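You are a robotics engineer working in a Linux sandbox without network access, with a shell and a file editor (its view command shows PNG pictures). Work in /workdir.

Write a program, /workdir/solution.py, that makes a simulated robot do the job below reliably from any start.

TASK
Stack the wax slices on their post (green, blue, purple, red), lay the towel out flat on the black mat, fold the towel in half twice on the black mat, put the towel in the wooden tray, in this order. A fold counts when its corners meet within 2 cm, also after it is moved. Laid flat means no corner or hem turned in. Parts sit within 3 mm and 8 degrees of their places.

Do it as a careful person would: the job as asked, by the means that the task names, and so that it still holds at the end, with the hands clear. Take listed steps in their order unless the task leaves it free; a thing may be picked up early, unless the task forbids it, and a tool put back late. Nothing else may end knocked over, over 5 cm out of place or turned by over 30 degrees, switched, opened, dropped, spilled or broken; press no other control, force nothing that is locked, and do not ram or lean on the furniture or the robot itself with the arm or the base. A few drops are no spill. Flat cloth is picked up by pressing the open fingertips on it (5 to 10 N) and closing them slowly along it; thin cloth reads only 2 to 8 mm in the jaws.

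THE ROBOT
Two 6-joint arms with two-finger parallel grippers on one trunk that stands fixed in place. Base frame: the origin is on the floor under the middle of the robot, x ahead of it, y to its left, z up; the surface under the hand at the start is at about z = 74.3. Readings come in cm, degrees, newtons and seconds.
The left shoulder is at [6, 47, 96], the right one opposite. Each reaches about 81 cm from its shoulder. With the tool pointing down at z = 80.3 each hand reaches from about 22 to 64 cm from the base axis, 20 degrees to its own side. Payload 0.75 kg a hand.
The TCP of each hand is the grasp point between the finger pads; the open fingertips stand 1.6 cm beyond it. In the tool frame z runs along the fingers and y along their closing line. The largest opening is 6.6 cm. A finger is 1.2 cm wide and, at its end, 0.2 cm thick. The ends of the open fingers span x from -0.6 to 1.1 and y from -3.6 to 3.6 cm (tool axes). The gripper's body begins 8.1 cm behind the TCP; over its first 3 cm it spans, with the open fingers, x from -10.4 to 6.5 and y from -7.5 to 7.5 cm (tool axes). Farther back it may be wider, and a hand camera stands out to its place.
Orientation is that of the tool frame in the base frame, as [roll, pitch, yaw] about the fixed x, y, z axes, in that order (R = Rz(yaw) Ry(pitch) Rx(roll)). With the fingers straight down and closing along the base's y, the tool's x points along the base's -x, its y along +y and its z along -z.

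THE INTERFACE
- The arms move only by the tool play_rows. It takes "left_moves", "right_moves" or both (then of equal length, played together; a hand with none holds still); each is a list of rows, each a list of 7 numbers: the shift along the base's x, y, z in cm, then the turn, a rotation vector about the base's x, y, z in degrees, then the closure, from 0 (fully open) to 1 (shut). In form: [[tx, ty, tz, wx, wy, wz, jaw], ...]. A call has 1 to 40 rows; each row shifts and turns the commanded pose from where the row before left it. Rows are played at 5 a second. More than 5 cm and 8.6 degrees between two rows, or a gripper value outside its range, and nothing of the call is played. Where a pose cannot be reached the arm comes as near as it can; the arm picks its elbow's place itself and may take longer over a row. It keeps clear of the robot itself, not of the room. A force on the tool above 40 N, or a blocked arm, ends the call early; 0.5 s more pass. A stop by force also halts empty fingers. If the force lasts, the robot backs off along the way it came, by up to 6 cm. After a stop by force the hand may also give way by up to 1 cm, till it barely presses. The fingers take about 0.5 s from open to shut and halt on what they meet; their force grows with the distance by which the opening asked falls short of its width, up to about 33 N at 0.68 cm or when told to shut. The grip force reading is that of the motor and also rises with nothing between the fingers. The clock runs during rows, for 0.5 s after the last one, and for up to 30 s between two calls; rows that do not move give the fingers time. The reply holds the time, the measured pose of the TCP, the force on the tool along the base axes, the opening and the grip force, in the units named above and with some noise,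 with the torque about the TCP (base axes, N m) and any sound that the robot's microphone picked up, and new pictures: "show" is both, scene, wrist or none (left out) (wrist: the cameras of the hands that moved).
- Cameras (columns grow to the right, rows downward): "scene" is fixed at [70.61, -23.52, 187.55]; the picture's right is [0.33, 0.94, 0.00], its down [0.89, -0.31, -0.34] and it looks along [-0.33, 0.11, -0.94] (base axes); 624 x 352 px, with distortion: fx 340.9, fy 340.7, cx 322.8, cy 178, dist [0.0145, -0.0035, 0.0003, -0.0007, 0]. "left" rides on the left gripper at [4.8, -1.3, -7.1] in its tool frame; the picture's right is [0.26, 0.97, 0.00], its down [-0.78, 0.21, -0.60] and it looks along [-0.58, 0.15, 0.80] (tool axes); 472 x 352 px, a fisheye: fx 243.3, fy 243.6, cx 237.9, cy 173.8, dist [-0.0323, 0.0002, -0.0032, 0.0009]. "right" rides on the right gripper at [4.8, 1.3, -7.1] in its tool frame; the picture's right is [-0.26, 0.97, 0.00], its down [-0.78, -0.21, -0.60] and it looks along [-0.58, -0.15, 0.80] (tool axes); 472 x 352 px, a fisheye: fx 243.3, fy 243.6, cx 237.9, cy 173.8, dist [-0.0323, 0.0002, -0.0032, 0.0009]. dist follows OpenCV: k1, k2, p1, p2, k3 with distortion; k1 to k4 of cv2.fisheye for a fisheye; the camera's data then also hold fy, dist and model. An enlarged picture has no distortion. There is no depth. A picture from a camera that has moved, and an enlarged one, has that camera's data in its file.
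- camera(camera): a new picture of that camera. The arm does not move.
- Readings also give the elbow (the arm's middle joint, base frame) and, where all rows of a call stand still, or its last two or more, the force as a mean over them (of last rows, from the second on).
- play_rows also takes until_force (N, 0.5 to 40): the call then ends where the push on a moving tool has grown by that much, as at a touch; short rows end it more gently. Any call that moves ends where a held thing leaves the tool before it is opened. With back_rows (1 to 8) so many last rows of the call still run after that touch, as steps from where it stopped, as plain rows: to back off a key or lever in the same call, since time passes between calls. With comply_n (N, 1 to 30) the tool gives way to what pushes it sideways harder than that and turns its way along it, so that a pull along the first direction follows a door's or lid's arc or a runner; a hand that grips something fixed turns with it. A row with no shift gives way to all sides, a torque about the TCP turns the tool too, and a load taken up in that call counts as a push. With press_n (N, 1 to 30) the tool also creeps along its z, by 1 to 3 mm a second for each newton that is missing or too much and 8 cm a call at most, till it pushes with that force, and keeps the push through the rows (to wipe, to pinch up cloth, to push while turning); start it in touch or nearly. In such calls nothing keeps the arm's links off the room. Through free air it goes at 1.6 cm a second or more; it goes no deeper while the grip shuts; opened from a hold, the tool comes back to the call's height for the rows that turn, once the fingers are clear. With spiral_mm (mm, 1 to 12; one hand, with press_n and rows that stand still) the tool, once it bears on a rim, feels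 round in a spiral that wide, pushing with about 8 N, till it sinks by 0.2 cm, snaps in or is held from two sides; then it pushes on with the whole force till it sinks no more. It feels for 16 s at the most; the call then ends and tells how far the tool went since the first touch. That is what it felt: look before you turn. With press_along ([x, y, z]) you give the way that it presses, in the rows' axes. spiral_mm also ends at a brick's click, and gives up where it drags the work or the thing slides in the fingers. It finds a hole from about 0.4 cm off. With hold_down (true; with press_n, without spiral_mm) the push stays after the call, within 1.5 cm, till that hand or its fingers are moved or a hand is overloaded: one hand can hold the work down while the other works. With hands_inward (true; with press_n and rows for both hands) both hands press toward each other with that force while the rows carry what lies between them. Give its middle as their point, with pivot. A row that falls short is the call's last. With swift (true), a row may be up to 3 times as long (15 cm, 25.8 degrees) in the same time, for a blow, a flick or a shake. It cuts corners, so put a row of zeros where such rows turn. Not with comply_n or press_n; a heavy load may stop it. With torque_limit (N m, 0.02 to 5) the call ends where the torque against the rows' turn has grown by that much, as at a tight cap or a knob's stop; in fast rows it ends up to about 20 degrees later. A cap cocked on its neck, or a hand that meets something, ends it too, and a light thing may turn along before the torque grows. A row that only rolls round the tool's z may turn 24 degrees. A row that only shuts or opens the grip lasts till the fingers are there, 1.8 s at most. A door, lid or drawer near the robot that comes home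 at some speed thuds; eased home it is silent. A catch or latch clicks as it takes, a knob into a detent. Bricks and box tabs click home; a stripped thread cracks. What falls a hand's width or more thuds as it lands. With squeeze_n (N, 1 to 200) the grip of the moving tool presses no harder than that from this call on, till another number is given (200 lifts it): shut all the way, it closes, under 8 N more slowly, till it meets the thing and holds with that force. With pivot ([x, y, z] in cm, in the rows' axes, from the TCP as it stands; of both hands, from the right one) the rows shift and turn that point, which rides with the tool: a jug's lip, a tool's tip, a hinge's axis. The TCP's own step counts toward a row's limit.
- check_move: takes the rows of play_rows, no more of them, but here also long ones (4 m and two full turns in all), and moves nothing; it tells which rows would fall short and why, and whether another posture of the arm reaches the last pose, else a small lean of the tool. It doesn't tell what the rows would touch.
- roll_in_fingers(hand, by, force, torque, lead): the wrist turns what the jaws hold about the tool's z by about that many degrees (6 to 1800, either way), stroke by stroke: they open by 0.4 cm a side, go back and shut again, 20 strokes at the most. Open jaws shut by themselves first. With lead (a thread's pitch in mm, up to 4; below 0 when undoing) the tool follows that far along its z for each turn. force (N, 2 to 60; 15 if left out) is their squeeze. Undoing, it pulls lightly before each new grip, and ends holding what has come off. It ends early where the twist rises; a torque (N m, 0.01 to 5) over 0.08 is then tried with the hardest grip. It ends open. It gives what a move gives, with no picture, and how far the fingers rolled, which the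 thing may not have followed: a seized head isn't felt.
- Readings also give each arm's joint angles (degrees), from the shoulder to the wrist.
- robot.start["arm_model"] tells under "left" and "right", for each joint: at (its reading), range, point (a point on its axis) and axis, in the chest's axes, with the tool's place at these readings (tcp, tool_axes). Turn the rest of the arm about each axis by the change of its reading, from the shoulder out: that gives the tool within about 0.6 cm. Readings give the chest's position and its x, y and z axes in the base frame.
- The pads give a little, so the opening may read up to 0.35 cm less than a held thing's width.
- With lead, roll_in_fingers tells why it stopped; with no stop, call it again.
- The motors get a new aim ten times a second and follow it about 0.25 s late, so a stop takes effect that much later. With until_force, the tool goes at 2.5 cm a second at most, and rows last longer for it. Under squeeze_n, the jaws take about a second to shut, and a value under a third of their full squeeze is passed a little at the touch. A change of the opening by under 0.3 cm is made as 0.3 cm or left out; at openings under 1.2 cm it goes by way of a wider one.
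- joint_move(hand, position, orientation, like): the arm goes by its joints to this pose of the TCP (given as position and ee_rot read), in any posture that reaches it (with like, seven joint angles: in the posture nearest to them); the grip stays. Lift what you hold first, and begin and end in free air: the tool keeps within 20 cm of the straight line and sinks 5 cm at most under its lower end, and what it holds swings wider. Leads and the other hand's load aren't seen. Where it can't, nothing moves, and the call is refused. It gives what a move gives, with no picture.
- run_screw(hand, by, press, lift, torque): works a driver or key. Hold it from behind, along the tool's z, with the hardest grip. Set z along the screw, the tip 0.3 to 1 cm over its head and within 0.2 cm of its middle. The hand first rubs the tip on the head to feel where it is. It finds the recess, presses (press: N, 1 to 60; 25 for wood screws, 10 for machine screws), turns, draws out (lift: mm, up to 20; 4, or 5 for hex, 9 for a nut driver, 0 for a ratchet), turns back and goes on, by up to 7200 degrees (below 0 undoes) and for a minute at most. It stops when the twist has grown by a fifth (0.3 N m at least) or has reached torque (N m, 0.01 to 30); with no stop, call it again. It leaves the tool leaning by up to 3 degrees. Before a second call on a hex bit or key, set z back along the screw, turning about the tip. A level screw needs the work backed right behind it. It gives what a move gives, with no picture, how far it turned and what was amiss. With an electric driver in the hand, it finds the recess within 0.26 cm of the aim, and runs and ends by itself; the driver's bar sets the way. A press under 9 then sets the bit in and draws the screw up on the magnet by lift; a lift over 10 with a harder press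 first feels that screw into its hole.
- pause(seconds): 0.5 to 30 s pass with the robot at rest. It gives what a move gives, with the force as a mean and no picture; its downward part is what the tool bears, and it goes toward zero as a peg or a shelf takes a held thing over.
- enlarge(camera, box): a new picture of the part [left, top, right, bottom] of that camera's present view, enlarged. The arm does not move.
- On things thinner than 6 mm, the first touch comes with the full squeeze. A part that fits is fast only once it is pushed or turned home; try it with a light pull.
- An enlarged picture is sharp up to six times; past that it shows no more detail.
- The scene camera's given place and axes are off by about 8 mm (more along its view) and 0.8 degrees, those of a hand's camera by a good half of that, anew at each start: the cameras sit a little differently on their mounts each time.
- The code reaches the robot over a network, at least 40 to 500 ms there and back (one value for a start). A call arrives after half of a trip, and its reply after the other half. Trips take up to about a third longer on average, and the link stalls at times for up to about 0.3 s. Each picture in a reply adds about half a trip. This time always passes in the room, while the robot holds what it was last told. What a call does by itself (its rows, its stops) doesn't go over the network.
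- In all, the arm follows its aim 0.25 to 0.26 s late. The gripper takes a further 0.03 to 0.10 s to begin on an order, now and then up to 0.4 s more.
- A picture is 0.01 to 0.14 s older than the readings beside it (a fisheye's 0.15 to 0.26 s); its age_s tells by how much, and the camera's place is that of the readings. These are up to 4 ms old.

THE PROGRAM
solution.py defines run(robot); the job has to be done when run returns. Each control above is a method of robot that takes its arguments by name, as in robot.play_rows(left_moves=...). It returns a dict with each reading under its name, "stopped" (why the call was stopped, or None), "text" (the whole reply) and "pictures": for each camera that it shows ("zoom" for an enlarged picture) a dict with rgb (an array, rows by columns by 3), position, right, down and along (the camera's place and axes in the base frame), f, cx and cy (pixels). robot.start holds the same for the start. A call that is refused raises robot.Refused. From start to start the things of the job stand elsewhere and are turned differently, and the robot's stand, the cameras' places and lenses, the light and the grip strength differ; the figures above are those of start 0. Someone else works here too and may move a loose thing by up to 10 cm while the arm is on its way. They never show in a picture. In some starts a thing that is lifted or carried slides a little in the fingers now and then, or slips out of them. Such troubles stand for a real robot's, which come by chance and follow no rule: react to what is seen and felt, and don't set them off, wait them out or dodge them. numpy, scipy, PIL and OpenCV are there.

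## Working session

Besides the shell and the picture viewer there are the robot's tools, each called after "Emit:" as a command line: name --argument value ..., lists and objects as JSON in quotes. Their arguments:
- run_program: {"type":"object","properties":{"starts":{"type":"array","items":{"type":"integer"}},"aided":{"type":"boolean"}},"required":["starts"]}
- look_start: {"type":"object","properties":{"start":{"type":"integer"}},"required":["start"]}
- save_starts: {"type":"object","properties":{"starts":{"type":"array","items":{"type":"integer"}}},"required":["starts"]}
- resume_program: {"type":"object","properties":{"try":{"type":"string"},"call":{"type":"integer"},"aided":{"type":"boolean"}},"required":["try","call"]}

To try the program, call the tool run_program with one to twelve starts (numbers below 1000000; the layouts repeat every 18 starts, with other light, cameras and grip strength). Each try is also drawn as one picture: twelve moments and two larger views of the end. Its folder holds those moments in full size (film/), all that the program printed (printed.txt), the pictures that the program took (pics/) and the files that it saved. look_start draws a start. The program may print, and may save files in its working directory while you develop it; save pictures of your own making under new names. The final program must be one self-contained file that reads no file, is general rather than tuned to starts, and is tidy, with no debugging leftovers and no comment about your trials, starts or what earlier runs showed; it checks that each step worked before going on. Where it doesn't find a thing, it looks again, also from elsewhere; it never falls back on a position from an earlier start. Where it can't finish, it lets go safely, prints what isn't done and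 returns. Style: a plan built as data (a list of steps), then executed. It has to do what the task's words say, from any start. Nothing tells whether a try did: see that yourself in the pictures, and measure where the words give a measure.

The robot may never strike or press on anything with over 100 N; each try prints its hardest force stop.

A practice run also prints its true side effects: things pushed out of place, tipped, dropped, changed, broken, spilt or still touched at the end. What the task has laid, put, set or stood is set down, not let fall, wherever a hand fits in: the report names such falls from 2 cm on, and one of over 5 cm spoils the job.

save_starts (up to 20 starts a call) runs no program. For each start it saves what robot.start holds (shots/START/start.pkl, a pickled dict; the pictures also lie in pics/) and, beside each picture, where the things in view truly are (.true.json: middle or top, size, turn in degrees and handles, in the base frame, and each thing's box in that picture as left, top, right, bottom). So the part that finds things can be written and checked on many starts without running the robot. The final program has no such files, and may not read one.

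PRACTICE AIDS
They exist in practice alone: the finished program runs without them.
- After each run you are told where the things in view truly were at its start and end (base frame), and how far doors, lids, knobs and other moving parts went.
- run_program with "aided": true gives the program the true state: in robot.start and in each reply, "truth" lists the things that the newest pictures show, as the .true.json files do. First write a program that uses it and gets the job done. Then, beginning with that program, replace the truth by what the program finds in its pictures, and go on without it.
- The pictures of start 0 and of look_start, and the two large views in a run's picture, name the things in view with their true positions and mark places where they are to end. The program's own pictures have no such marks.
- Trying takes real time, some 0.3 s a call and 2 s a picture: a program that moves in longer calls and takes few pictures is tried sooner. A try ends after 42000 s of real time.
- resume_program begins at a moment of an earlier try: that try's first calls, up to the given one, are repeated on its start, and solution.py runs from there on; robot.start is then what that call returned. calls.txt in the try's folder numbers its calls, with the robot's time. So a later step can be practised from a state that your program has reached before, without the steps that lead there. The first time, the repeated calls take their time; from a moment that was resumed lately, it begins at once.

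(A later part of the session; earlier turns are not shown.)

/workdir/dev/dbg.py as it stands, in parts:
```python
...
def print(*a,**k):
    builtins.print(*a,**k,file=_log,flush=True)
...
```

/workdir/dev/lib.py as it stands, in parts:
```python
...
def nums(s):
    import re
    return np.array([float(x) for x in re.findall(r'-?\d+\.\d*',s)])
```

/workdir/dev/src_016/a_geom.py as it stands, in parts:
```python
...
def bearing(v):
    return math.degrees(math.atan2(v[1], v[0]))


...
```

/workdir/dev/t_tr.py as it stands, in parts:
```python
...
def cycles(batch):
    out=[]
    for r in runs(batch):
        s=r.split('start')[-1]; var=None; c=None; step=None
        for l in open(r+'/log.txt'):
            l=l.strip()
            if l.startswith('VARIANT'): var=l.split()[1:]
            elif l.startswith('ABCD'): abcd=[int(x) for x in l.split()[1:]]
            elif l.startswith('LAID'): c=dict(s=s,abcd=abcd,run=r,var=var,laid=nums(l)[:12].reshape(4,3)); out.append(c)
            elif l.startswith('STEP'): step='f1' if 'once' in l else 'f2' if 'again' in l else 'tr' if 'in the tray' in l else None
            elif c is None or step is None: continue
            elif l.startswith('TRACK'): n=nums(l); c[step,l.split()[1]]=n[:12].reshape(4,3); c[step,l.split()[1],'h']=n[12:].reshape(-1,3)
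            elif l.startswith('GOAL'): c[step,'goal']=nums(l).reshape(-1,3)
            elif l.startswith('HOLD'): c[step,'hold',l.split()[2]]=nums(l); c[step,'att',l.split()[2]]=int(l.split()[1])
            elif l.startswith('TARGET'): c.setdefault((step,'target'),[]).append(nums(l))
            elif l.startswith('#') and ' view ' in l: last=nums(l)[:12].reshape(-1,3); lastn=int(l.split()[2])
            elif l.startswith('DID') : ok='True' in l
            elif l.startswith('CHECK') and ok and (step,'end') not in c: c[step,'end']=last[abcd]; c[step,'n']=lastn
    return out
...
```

View /workdir/dev/m.png

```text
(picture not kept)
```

```bash
cd /workdir/dev && python3 -W ignore t_tr.py | grep -v -e still -e press -e stroke | cut -c1-170; cat > t_f2.py <<'E'
from t_tr import *
f=lambda v,n=2:' '.join('%4.1f'%x for x in v[:n])
for c in sorted(cycles(16),key=lambda c:c['var'][1]):
    if ('f2','end') not in c or ('f2','down') not in c: continue
    d,e,p=c['f2','down'],c['f2','end'],c['f1','end']
    print(c['s'],c['var'][1],'down C-A',f(d[2]-d[0],3),'D-A',f(d[3]-d[0],3),'| release moves C',f(e[2]-d[2]),'D',f(e[3]-d[3]),'A',f(e[0]-d[0]),'B',f(e[1]-d[1]),'| A since f1',f(e[0]-p[0]),'B',f(e[1]-p[1]))
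E
python3 -W ignore t_f2.py
```

```text
left  seen-A | hand-A | down B-hand | B-A: down | open | up | end || A moved in release
30 narrow  0.0 -0.0 4 |  1.5 -1.6  1.2 |  0.0  0.1 -0.3 |  1.5 -1.5 |  1.7 -1.9 |  0.3  0.3  0.6 ||  0.0  0.0   hold -2.0 -2.1 x 32 y 14
33 narrow  0.4 -0.2 4 |  1.7 -1.7  1.3 | -0.3  0.1 -0.2 |  1.4 -1.6 |  0.8 -0.5 |  0.7 -0.4  0.6 ||  0.0  0.0   hold -2.0 -1.9 x 33 y 14
36 narrow -0.0  0.0 4 |  1.2 -1.8  1.6 | -0.1 -0.4 -0.5 |  1.1 -2.2 |  1.5 -2.6 |  0.6 -0.1  0.8 ||  0.0  0.0   hold -1.9 -1.8 x 33 y 9
37 narrow  0.3 -0.9 4 |  2.0 -2.4  1.9 | -0.9  0.9  1.1 |  1.1 -1.5 |  1.5 -0.1 |  1.5 -0.1  0.7 || -0.1  0.0   hold -1.6 -2.3 x 38 y 13
39 narrow  0.1  0.0 4 |  1.8 -1.9  2.0 | -0.7  0.3  1.1 |  1.1 -1.6 |  1.7 -0.3 |  1.7 -0.3  0.6 ||  0.0  0.0   hold -1.9 -2.3 x 32 y 6
40 narrow  0.3  0.3 4 |  2.5 -1.3  2.3 | -0.6 -0.4 -0.3 |  1.9 -1.7 |  2.4 -2.5 | -1.1 -0.8  0.5 ||  0.0  0.0   hold -1.8 -2.2 x 39 y 12
40 narrow  0.1  0.3 4 |  1.5 -1.6  2.2 | -1.0  0.1  1.0 |  0.5 -1.6 | -0.2 -0.5 | -2.0  0.5  0.0 ||  0.0  0.0   hold -2.1 -1.6 x 39 y 17
32 pin    -0.2 -0.2 4 |  1.3 -1.8  1.1 | -1.2  0.1  1.4 |  0.1 -1.7 | -0.7 -0.2 | -0.7 -0.1  0.5 || -0.7 -1.4   hold -2.5 -1.8 x 32 y 15
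33 pin     0.2 -0.3 4 |  1.7 -1.9  1.3 | -1.2  0.1  1.3 |  0.5 -1.8 |  0.1  0.6 |  0.1  0.4  0.5 || -1.3 -1.6   hold -2.1 -2.1 x 32 y 15
34 pin     0.3 -0.4 4 |  1.9 -2.3  1.8 | -0.3  0.3 -0.1 |  1.6 -2.0 |  1.4  0.8 |  1.4  0.8  0.9 || -0.5 -0.8   hold -1.9 -2.2 x 32 y 2
35 pin     0.0 -0.6 4 |  1.5 -2.5  1.8 | -0.9  0.1 -0.1 |  0.6 -2.4 |  0.4 -1.1 |  0.4 -1.1  0.6 || -0.2  0.3   hold -1.6 -2.2 x 32 y 6
35 pin     0.1 -0.6 4 |  1.8 -2.6  2.1 | -0.9  0.8  1.0 |  0.9 -1.8 |  0.1 -1.3 |  0.8  1.2  0.1 || -2.0 -2.3   hold -2.0 -2.2 x 32 y 6
35 pin     0.1 -0.7 4 |  1.7 -2.3  1.8 | -0.0  0.6 -0.5 |  1.7 -1.7 |  1.6 -0.6 |  1.6 -0.4  0.7 || -2.0  2.0   hold -1.8 -2.2 x 32 y 6
36 pin    -0.8  0.7 2 |  1.1 -0.6  1.8 | -0.3 -0.3 -0.0 |  0.8 -0.9 |  0.6  0.0 |  0.6  0.1  0.7 || -0.5 -1.0   hold -1.9 -1.6 x 31 y 10
37 pin     0.4 -0.9 4 |  2.1 -2.7  1.5 | -0.3  1.4  0.3 |  1.8 -1.3 |  1.7 -1.0 |  1.6  0.4  0.5 || -0.9 -0.3   hold -1.9 -2.2 x 37 y 12
38 pin     0.5 -0.9 4 |  1.9 -2.7  1.7 | -1.0  1.4  1.4 |  0.8 -1.3 | -1.0  1.0 | -1.0  1.0  0.0 || -0.2 -2.0   hold -1.7 -2.2 x 36 y 8
38 pin     0.4 -0.9 4 |  2.2 -2.7  1.1 | -0.9  1.1  0.8 |  1.3 -1.6 |  1.9 -0.5 |  1.8 -0.3 -0.1 || -1.9  1.3   hold -1.4 -2.5 x 37 y 7
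39 pin     0.2  0.0 4 |  1.9 -1.2  1.6 | -1.1 -0.6  0.5 |  0.8 -1.9 |  1.1  0.7 |  1.1  0.8  0.7 || -0.8 -1.8   hold -1.8 -1.9 x 31 y 5
40 pin     0.3  0.2 4 |  2.1 -1.6  1.6 | -1.0 -0.0  1.3 |  1.1 -1.6 |  0.9  0.2 |  1.0  0.2  0.5 || -0.5 -1.5   hold -1.6 -2.6 x 36 y 13
30 wide   -0.2 -0.0 4 |  1.2 -1.8  1.4 | -0.3 -0.0  0.3 |  0.9 -1.8 |  0.1 -0.8 |  0.1 -0.8  1.3 ||  0.0  0.0   hold -1.9 -2.1 x 31 y 15
31 wide    0.5  0.0 4 |  2.2 -1.1  1.2 | -1.3 -0.4  0.5 |  0.9 -1.5 |  0.7  0.1 |  0.7  0.1  0.6 || -0.3  0.3   hold -1.8 -2.0 x 33 y 15
33 wide    0.4 -0.2 4 |  1.7 -2.0  1.6 | -0.5  0.0  0.0 |  1.2 -2.0 |  0.1 -0.6 |  0.1 -0.6  0.6 ||  0.0  0.0   hold -2.2 -1.8 x 36 y 16
34 wide    0.4 -0.4 4 |  2.2 -2.4  2.3 | -0.4  0.2 -0.1 |  1.8 -2.2 |  1.5 -0.1 |  1.5 -0.1  0.6 ||  0.0  0.0   hold -1.6 -2.3 x 31 y 2
36 wide   -1.0  0.5 2 |  1.0 -1.1  1.6 | -0.3  0.3  0.5 |  0.7 -0.8 |  0.3  0.1 |  0.3  0.1  0.6 ||  0.0  0.0   hold -1.9 -2.0 x 31 y 10
37 wide    0.5 -0.9 4 |  2.6 -2.1  0.9 | -0.9  0.6  0.0 |  1.7 -1.5 |  1.5 -0.7 |  1.4 -0.6  0.2 || -0.8  0.4   hold -1.9 -2.2 x 38 y 13
38 wide    0.2 -0.8 4 |  1.7 -2.6  1.2 | -0.6  1.0  0.3 |  1.1 -1.6 |  1.3 -1.1 |  1.3 -1.1  0.4 || -0.2  0.3   hold -1.9 -2.1 x 36 y 9
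39 wide    0.1  0.0 4 |  1.9 -1.2  2.1 | -0.3 -0.3 -0.1 |  1.6 -1.5 |  3.0  1.0 |  3.0  1.0  0.6 ||  0.0  0.0   hold -1.8 -1.9 x 32 y 6
40 wide    0.3  0.4 4 |  1.8 -1.1  1.5 | -1.2 -0.8  0.2 |  0.6 -1.9 |  0.3 -0.4 |  0.3 -0.4  0.7 ||  0.0  0.0   hold -2.0 -2.0 x 37 y 14
right  seen-A | hand-A | down B-hand | B-A: down | open | up | end || A moved in release
30 narrow  0.0  0.5 4 |  2.1  3.5  1.2 | -1.0 -0.7  1.4 |  1.1  2.8 |  0.5  2.2 | -0.9  2.2  1.0 ||  0.0  0.0   hold -2.4  1.7 x 32 y -17
33 narrow  0.6  0.1 4 |  2.7  3.1  1.3 | -1.6  0.2  1.4 |  1.1  3.3 |  0.2  2.4 | -0.4  1.7  0.5 ||  0.0  0.0   hold -2.8  1.5 x 32 y -17
36 narrow  0.4  0.3 4 |  2.5  3.7  1.6 | -1.1 -0.3  1.4 |  1.4  3.4 |  0.4  2.7 | -0.4  2.1  0.5 ||  0.0  0.0   hold -2.6  2.0 x 32 y -21
37 narrow -0.3 -0.0 4 |  1.3  3.3  0.5 | -0.4  0.4  0.4 |  0.9  3.7 | -0.1  2.7 | -0.2  2.2 -0.2 || -0.1  0.0   hold -2.1  1.9 x 38 y -17
39 narrow  0.1  0.3 4 |  2.2  2.9  1.4 | -0.5  0.1  1.0 |  1.7  3.0 |  0.7  2.1 |  0.1  1.6  0.6 ||  0.0  0.0   hold -1.9  2.1 x 32 y -25
40 narrow  0.3  0.8 4 |  1.4  4.1  1.6 |  0.1 -1.6  1.2 |  1.5  2.5 |  0.6  1.5 | -0.8  0.0  0.5 || -0.1  0.0   hold -1.7  2.0 x 39 y -18
40 narrow  0.6  0.8 4 |  2.5  3.8  1.5 | -1.0 -0.4  0.1 |  1.5  3.4 |  0.9  2.4 |  0.0  1.6  1.0 ||  0.0 -0.1   hold -1.7  2.4 x 38 y -13
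32 pin     0.3  0.1 4 |  2.1  3.2  1.3 | -1.8  0.3  0.9 |  0.3  3.5 | -0.7  2.0 | -0.5  1.9  0.8 || -1.6 -1.2   hold -2.0  2.2 x 31 y -16
33 pin     0.7  0.2 4 |  2.9  2.8  1.3 | -1.6  0.1  1.6 |  1.3  2.9 | -0.3  1.9 | -0.2  1.7  0.6 || -1.8 -1.3   hold -2.3  2.0 x 32 y -17
34 pin    -0.1 -0.4 4 |  1.6  2.8  1.3 | -0.6  0.3  1.5 |  1.0  3.1 | -0.6  2.7 | -0.6  2.3  0.4 || -0.5 -0.6   hold -2.2  1.9 x 32 y -29
35 pin     0.3  0.2 4 |  2.1  3.3  1.1 | -0.9  0.0  1.3 |  1.2  3.3 | -0.8  1.5 | -0.9  1.2  0.5 ||  0.0  0.0   hold -1.8  2.4 x 33 y -24
35 pin     0.4 -0.1 4 |  2.8  2.8  1.0 | -1.1  0.1  0.7 |  1.7  2.9 |  0.7  2.2 |  0.5  1.7  0.3 || -2.2 -1.0   hold -2.5  2.1 x 32 y -25
35 pin     0.3  0.1 4 |  2.3  3.2  1.2 | -1.0 -0.1  1.4 |  1.3  3.1 | -0.2  1.1 | -0.3  1.1  0.7 || -0.8  2.4   hold -2.7  1.6 x 32 y -25
36 pin     0.2  0.4 4 |  1.8  3.6  1.3 | -0.6 -0.7  0.2 |  1.2  2.9 |  0.9  2.6 |  0.7  2.2  1.3 || -0.8 -0.9   hold -1.9  2.1 x 32 y -21
37 pin     0.1 -0.1 4 |  1.7  3.3  1.7 |  0.0  0.1  0.2 |  1.7  3.4 |  0.6  2.6 |  0.6  2.2  1.5 || -0.4 -0.2   hold -2.0  2.2 x 37 y -18
38 pin    -0.2 -0.2 4 |  1.2  2.8  1.0 |  0.6 -0.2  0.3 |  1.8  2.6 | -1.5  3.3 | -1.3  3.0  0.0 || -1.7 -2.0   hold -1.8  2.2 x 36 y -22
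38 pin    -0.2 -0.2 4 |  1.8  2.9  1.2 |  0.0  0.5  0.1 |  1.8  3.4 |  0.5  1.7 |  0.6  1.7  0.1 || -0.8  1.3   hold -2.2  2.0 x 38 y -23
39 pin    -0.1  0.4 4 |  1.5  3.7  1.2 | -0.3  0.1  0.7 |  1.2  3.8 |  0.3  2.3 |  0.2  2.3  0.9 || -1.1 -1.7   hold -2.5  1.8 x 34 y -26
40 pin     0.6  0.7 4 |  2.3  4.1  2.0 | -0.1 -1.0  0.2 |  2.2  3.1 |  1.6  4.3 |  1.5  2.5  0.6 || -0.9 -1.4   hold -2.1  2.0 x 39 y -17
30 wide    0.1  0.4 4 |  2.4  3.0  0.7 | -1.2  0.1  0.7 |  1.2  3.1 |  0.2  1.0 |  0.2  1.0  0.8 ||  0.0 -0.1   hold -2.3  2.0 x 33 y -17
31 wide    0.4  0.5 4 |  2.1  3.7  1.4 | -1.1 -0.5  0.5 |  1.0  3.2 |  0.1  2.2 |  0.1  2.2  0.9 ||  0.0  0.0   hold -2.2  1.9 x 31 y -16
33 wide    0.5  0.1 4 |  2.4  3.0  1.3 | -1.2 -0.1  1.0 |  1.2  2.9 |  0.3  1.8 |  0.3  1.8  0.9 ||  0.0  0.0   hold -2.2  1.9 x 32 y -15
34 wide   -0.3 -0.4 4 |  1.4  2.8  1.2 | -0.1 -0.0  1.0 |  1.3  2.8 | -0.2  1.8 | -0.2  1.8  0.7 ||  0.0  0.0   hold -2.3  1.7 x 31 y -28
36 wide    0.3  0.4 4 |  2.0  4.0  1.3 | -0.7 -0.8  0.5 |  1.3  3.2 |  0.0  2.2 |  0.0  2.2  1.4 ||  0.0  0.0   hold -2.5  2.0 x 33 y -21
37 wide    0.1 -0.2 4 |  1.6  3.2  1.5 |  0.0 -0.4  1.1 |  1.6  2.8 |  0.9  1.3 |  0.9  1.3  0.8 || -0.2  0.4   hold -2.1  2.4 x 37 y -17
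38 wide   -0.1 -0.1 4 |  1.2  2.9  1.4 |  0.4 -0.0  0.5 |  1.6  2.9 |  0.9  1.7 |  0.9  1.7  0.7 ||  0.0  0.0   hold -2.1  2.1 x 37 y -22
39 wide   -0.0  0.4 4 |  1.6  3.4  1.3 | -0.1 -0.3  1.0 |  1.5  3.1 |  0.1  2.0 |  0.1  2.0  1.0 ||  0.0  0.0   hold -1.7  2.3 x 32 y -25
40 wide    0.6  0.7 4 |  2.5  3.8  1.7 | -0.6 -0.5  0.1 |  1.9  3.3 | -0.6  1.4 | -0.6  1.4  0.6 ||  0.0  0.0   hold -1.8  2.3 x 39 y -17
30 narrow down C-A -1.7  0.3  1.2 D-A  0.6 -0.5  1.9 | release moves C  0.0  0.0 D  0.2  0.1 A  0.0 -0.1 B -0.1  0.0 | A since f1 -1.5 -6.2 B -1.2 -5.4
34 narrow down C-A  0.1 -0.8  3.2 D-A  0.5 -2.0  1.9 | release moves C -0.1  2.3 D -0.5  2.5 A  0.0  0.0 B  0.0  0.0 | A since f1  0.0  0.0 B -0.1 -0.1
35 narrow down C-A  0.5  0.4  1.4 D-A  1.6 -0.6  3.5 | release moves C -0.4 -0.1 D -0.9  0.0 A  0.0  0.0 B  0.0 -0.1 | A since f1 -0.1 -0.2 B  0.3  1.2
35 narrow down C-A  2.5  1.9  1.7 D-A  1.4  1.0  2.9 | release moves C  0.3 -0.2 D  0.2 -0.2 A  0.0  0.0 B  0.0  0.0 | A since f1  0.0  0.0 B  0.0  0.1
35 narrow down C-A  0.5 -0.9  2.7 D-A  0.7 -2.6  1.9 | release moves C -0.4  0.7 D  1.3  0.4 A  0.0  0.0 B  0.0  0.0 | A since f1  0.0 -0.6 B -0.3 -0.8
36 narrow down C-A  0.3 -0.9  2.5 D-A  1.0 -1.8  2.5 | release moves C  0.3  2.6 D -0.6  2.5 A  0.0  0.0 B  0.0  0.0 | A since f1 -0.3 -2.2 B  0.0 -2.6
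40 narrow down C-A  2.6  0.7  1.0 D-A  0.5 -0.3  1.5 | release moves C  0.1  0.3 D  0.0  0.4 A  0.0  0.0 B  0.0 -0.1 | A since f1 -0.7 -6.7 B -0.6 -6.4
33 pin down C-A  0.6  0.3  1.8 D-A  0.4  0.3  3.2 | release moves C -0.1  0.9 D -0.4  0.9 A  0.0  0.0 B  0.2  0.6 | A since f1 -2.3 -10.5 B -1.4 -9.5
34 pin down C-A -1.3 -0.5  3.0 D-A  0.1 -0.7  3.6 | release moves C -0.1  1.0 D -0.5  0.8 A -0.1 -0.1 B -0.1 -0.1 | A since f1 -0.1 -0.1 B  0.0  0.2
37 pin down C-A  1.6  1.0  1.8 D-A  1.4  0.2  3.5 | release moves C -0.5  0.8 D -0.8  1.3 A  0.0  0.0 B  0.0  0.3 | A since f1 -0.1 -10.9 B  0.1 -10.0
38 pin down C-A -2.7 -0.3  2.7 D-A  1.2 -2.0  3.2 | release moves C  0.2  2.3 D -2.9  2.9 A  0.0  0.0 B -0.2 -0.2 | A since f1 -0.1 -0.9 B -0.2 -1.6
38 pin down C-A  0.9 -1.1  0.7 D-A  0.9 -2.8  0.8 | release moves C  0.1  0.7 D -0.5  1.0 A  0.0  0.0 B -0.2 -0.2 | A since f1 -0.3 -1.9 B -0.4 -2.1
39 pin down C-A  0.5  1.4  1.3 D-A  0.6  0.5  2.4 | release moves C -0.5  0.5 D -0.2  1.8 A  0.0 -0.3 B  0.0 -0.1 | A since f1  0.0 -0.2 B  0.5  0.7
40 pin down C-A -3.3  0.8  1.8 D-A -0.7 -1.2  2.8 | release moves C  0.1  0.7 D -0.2  1.2 A  0.0  0.0 B  0.0  0.2 | A since f1 -1.8 -12.6 B -1.8 -12.7
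33 still down C-A  0.2 -0.5  3.6 D-A  0.5 -1.0  3.1 | release moves C  0.0  2.6 D -0.7  1.7 A  0.0  0.0 B  0.0  0.0 | A since f1 -1.2 -4.9 B -1.3 -5.2
36 still down C-A  0.7  0.4  2.3 D-A  1.8 -0.1  2.5 | release moves C -0.3  0.4 D -1.1  0.4 A  0.0  0.0 B  0.1  0.1 | A since f1 -0.5 -3.3 B  0.0 -2.4
37 still down C-A  1.4  2.4  2.6 D-A  0.9 -0.5  5.0 | release moves C -0.9  0.4 D -1.4  2.0 A  0.0  0.0 B  0.0  0.0 | A since f1 -0.1 -10.6 B -0.3 -11.6
39 still down C-A  1.1  2.3  2.3 D-A  0.6  1.2  3.0 | release moves C -0.6  0.1 D -0.8 -0.1 A  0.0  0.0 B -0.1  0.0 | A since f1  0.0  0.0 B  0.2 -0.2
40 still down C-A  0.6  0.6  1.7 D-A  3.1 -3.1  2.4 | release moves C -0.4  0.3 D -2.5  2.8 A  0.0  0.0 B -0.1  0.0 | A since f1 -1.3 -9.6 B -1.1 -9.5
33 wide down C-A -0.2 -1.1  2.8 D-A  1.3 -1.4  3.5 | release moves C  0.4  2.9 D -1.0  2.4 A  0.0  0.0 B  0.0 -0.1 | A since f1 -1.7 -6.5 B -1.3 -5.7
34 wide down C-A -0.4  0.4  3.5 D-A  0.4  0.0  4.9 | release moves C -0.5  1.0 D -1.0  1.8 A  0.0  0.0 B  0.1  0.1 | A since f1  0.0  0.0 B  0.1  0.2
37 wide down C-A  1.0  0.0  1.8 D-A  0.4 -0.5  1.6 | release moves C -0.6 -0.2 D -0.5 -0.2 A  0.0  0.0 B -0.1  0.0 | A since f1 -0.5 -11.3 B -0.4 -11.3
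38 wide down C-A  1.2  0.1  1.3 D-A  4.3 -5.5  3.1 | release moves C -0.1  0.0 D -3.4  5.5 A  0.0  0.0 B  0.0  0.0 | A since f1 -1.1 -7.0 B -0.8 -6.4
39 wide down C-A  1.0  0.1  2.3 D-A  0.8 -1.0  3.4 | release moves C -0.3  0.3 D -0.1  0.6 A  0.0  0.0 B  0.0  0.0 | A since f1  0.0  0.0 B  0.0  0.1
```

```bash
cd /workdir/dev && python3 - <<'E'
s=open('t_tr.py').read()
s=s.replace("            elif l.startswith('TARGET')","            elif l.startswith(('CORRECT','SLANT')): c[step,l.split()[0]]=nums(l); c[step,l.split()[0],l.split()[1]]=nums(l)\n            elif l.startswith('DRAG'): c['drag']=int(l.split()[1])\n            elif l.startswith('TARGET')")
open('t_tr.py','w').write(s)
E
cat > t_r2.py <<'E'
from t_tr import *
X=[]
for c in cycles(17):
    if ('f2','end') not in c: continue
    p,e=c['f1','end'],c['f2','end']; m=(e[2]+e[3]-e[0]-e[1])/2
    spot=c['f2','CORRECT'][-2:]; goal=c['f2','target'][-1][-2:]; sl=c['f2','SLANT']; h=c['f2','hold','right']
    sp=spot-(p[2]+p[3])[:2]/2; go=goal-(e[0]+e[1])[:2]/2; yaw=bearing(p[0]+p[1]-p[2]-p[3])-90
    X.append([m[0],m[1],*sp,*go,*sl,c['drag'],*(p[2]-p[3])[:2],*(p[1]-p[0])[:2],*h[:2],yaw,*(e[2]-e[3])[:2],h[-1]]); print(c['s'],' '.join('%5.1f'%x for x in X[-1]))
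X=np.array(X); N='mx my spx spy gox goy lsl rsl drag cdx cdy bax bay hx hy yaw CDx CDy jaw'.split(); print('  ',' '.join('%5s'%n for n in N))
def reg(y,xs):
    A=np.c_[X[:,[N.index(n) for n in xs]],np.ones(len(X))]; b=X[:,N.index(y)]; k=np.linalg.lstsq(A,b,rcond=None)[0]
    print(y,'sd %.2f'%b.std(),dict(zip(xs+['1'],k.round(2).tolist())),'res %.2f'%np.sqrt(((A@k-b)**2).sum()/(len(b)-len(k))))
reg('mx',['spx','gox']); reg('mx',['spx','gox','hx','drag']); reg('mx',['spx','gox','hx','drag','yaw','cdx','rsl'])
reg('my',['mx']); reg('my',['mx','spy','goy']); reg('my',['mx','spy','goy','lsl','rsl']); reg('my',['mx','spy','goy','cdy','bay','hy','drag','cdx'])
reg('CDx',['cdx']); reg('CDy',['cdy']);reg('CDy',['cdy','bay']); reg('CDx',['cdx','bax','mx'])
E
python3 -W ignore t_r2.py
```

```text
42   1.4   0.6   6.0  -0.7   7.1  -0.8  -0.0  -1.4   5.0  -1.6   1.9   0.7   0.5  -0.3   2.8  -0.9  -1.6  -0.7   0.4
42   0.9   1.3   6.2  -0.7   6.8  -1.0   0.6  -1.2   5.0  -1.4   1.7  -0.3   0.3   0.1   2.7  -4.1  -1.2   0.5   0.4
43   1.8   0.9   5.0  -0.8   6.2  -0.3   0.0  -1.8   3.0  -2.2   1.8  -0.5  -0.4  -0.2   2.7  -1.7  -2.1   1.5   0.4
43   2.2   0.7   5.7  -0.5   6.9  -0.8   1.0  -1.0   3.0  -1.1   1.9  -0.4   0.5   0.2   2.7  -4.0  -1.0   1.2   0.4
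43   0.6   0.4   6.2  -0.9   6.3  -0.5   1.1  -0.5   2.0   0.3   1.2   0.6   0.2  -0.1   2.8  -1.1   0.7   1.1   0.4
44   0.1   0.7   6.6  -0.7   7.1  -0.5   0.4  -0.1  11.0  -0.7   1.0  -0.6  -0.2   0.0   2.7  -1.0  -1.2   0.7   0.4
44  -0.7   0.0   7.4  -0.8   6.7  -0.4   0.7   0.4  10.0  -0.6   1.8   0.9   0.2  -0.2   2.7  -1.4  -0.2   0.9   0.4
45   0.2   0.8   7.9   0.0   7.2   0.2   1.0  -0.3   2.0  -1.4   1.9  -1.2  -0.3  -0.3   2.7   4.6  -0.8   0.7   0.4
45   1.6   1.5   6.0  -0.4   7.0  -0.7  -0.0  -1.2   3.0  -1.5   1.6   0.6   0.5   0.0   2.9  -2.8  -1.3   0.6   0.4
45  -0.3   0.1   7.9  -0.3   6.8  -0.6   1.0   0.3   3.0  -0.7   1.5   0.1   0.1  -0.0   2.7  -2.8  -0.6   0.5   0.4
46   0.5   0.9   6.8  -0.7   7.3  -1.0   0.4  -1.0   3.0  -1.5   1.3   0.0   0.1  -0.3   2.8  -0.2  -1.2   0.2   0.5
46   0.5   2.4   6.5   0.4   6.7   0.6  -0.5  -0.5   4.0  -1.5   1.3   1.0   0.4  -0.2   2.8   3.2  -0.6   1.4   0.4
47  -1.2  -0.8   8.4  -2.0   7.1  -0.8  -0.2  -0.2  22.0  -1.4   2.1  -0.4   0.7   0.4   2.8  -7.2  -1.5  -0.2   0.4
47  -0.1   1.1   6.8  -0.9   6.5   0.2   0.3  -1.4  17.0  -1.2   1.3  -1.9   0.3  -0.3   2.8  -0.7  -0.5   0.1   0.4
48   0.3   0.5   7.6  -0.7   7.6  -0.3   0.5   0.5  11.0  -0.3   1.9  -0.4  -0.1   0.2   2.8  -4.0   0.3   0.9   0.4
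48   0.1   0.4   7.0  -0.9   7.2  -0.2   0.6   0.2  11.0  -0.3   2.2   0.1   0.3  -0.2   2.8   0.5   0.7   1.6   0.4
49   1.7   1.6   6.2  -0.0   7.4   0.4  -0.2  -0.7  10.0  -2.2   0.8  -0.9  -0.3  -0.3   2.6   1.5  -1.9   1.2   0.4
49   0.6   2.2   6.5   0.1   7.2   0.9  -0.3   0.6  13.0  -1.9   1.0  -0.2   0.0  -0.0   2.6   0.2  -0.9   1.5   0.4
49   0.7   1.6   6.3   0.4   7.1   0.3  -0.3  -0.1  11.0  -1.9   1.6   0.3   0.0   0.1   2.7  -1.3  -1.4  -0.2   0.4
50  -1.8  -0.1   8.8  -0.9   6.5   0.0   0.1  -0.0  10.0  -2.0   2.0   0.7   0.4  -0.1   2.7  -1.7  -1.0   0.0   0.4
50  -0.2   2.9   6.2   0.0   6.4   0.7   0.1  -1.9   9.0  -2.3   2.2  -1.7   0.1  -0.2   2.9  -0.8  -3.5  -0.6   0.4
51   0.6   1.4   6.8  -0.7   7.6  -0.3   0.2  -1.3  10.0  -1.9   1.5   0.0   0.3  -0.3   2.6   1.2  -1.4   0.7   0.4
51  -0.9  -0.1   7.7  -1.2   6.9  -0.9   0.5   0.3  11.0  -0.7   2.0   1.1   0.6  -0.1   2.9  -3.7  -0.2   1.0   0.4
51  -0.1   0.5   6.9  -0.8   7.7  -1.0   0.1  -1.3  10.0  -1.5   2.0   0.0   0.1   0.1   2.7  -2.4  -2.8   0.5   0.4
52  -0.3  -0.2   7.6  -1.6   7.0  -0.8   1.1  -0.4   0.0  -1.1   1.8  -1.0  -0.1  -0.3   2.9   1.1  -0.7   0.2   0.4
52   1.4   1.1   5.8  -0.9   7.0  -1.2   0.9  -1.1   1.0  -0.9   1.6  -0.2   0.5   0.1   2.8  -3.6  -1.4   0.4   0.4
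53  -1.7  -0.1   8.5  -0.4   6.5  -0.6   0.5  -0.0   3.0   0.0   1.9   1.0   0.8  -0.3   2.6   2.1   0.6   1.0   0.5
53  -0.1   1.4   7.2  -0.5   7.0  -0.3   1.1  -1.1   2.0  -1.0   1.4   0.0  -0.3  -0.2   2.8   1.9  -1.1   0.5   0.4
53  -1.1   0.3   7.2  -0.3   6.5  -0.3  -0.4   0.4   2.0  -1.2   1.1  -1.9  -0.6  -0.2   2.8  -0.6  -0.4   2.2   0.5
      mx    my   spx   spy   gox   goy   lsl   rsl  drag   cdx   cdy   bax   bay    hx    hy   yaw   CDx   CDy   jaw
mx sd 1.01 {'spx': -1.0, 'gox': 0.74, '1': 1.96} res 0.41
mx sd 1.01 {'spx': -0.95, 'gox': 0.8, 'hx': 0.27, 'drag': -0.03, '1': 1.46} res 0.40
mx sd 1.01 {'spx': -0.95, 'gox': 0.81, 'hx': 0.2, 'drag': -0.04, 'yaw': -0.01, 'cdx': -0.07, 'rsl': 0.04, '1': 1.34} res 0.42
my sd 0.82 {'mx': 0.4, '1': 0.72} res 0.74
my sd 0.82 {'mx': 0.32, 'spy': 0.6, 'goy': 0.57, '1': 1.3} res 0.48
my sd 0.82 {'mx': 0.14, 'spy': 0.7, 'goy': 0.55, 'lsl': -0.06, 'rsl': -0.44, '1': 1.17} res 0.40
my sd 0.82 {'mx': 0.26, 'spy': 0.8, 'goy': 0.37, 'cdy': -0.27, 'bay': 0.4, 'hy': 2.34, 'drag': 0.01, 'cdx': -0.29, '1': -5.11} res 0.45
CDx sd 0.93 {'cdx': 1.14, '1': 0.43} res 0.58
CDy sd 0.66 {'cdy': -0.62, '1': 1.68} res 0.64
CDy sd 0.66 {'cdy': -0.47, 'bay': -0.38, '1': 1.5} res 0.64
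CDx sd 0.93 {'cdx': 1.06, 'bax': 0.11, 'mx': -0.08, '1': 0.37} res 0.59
```

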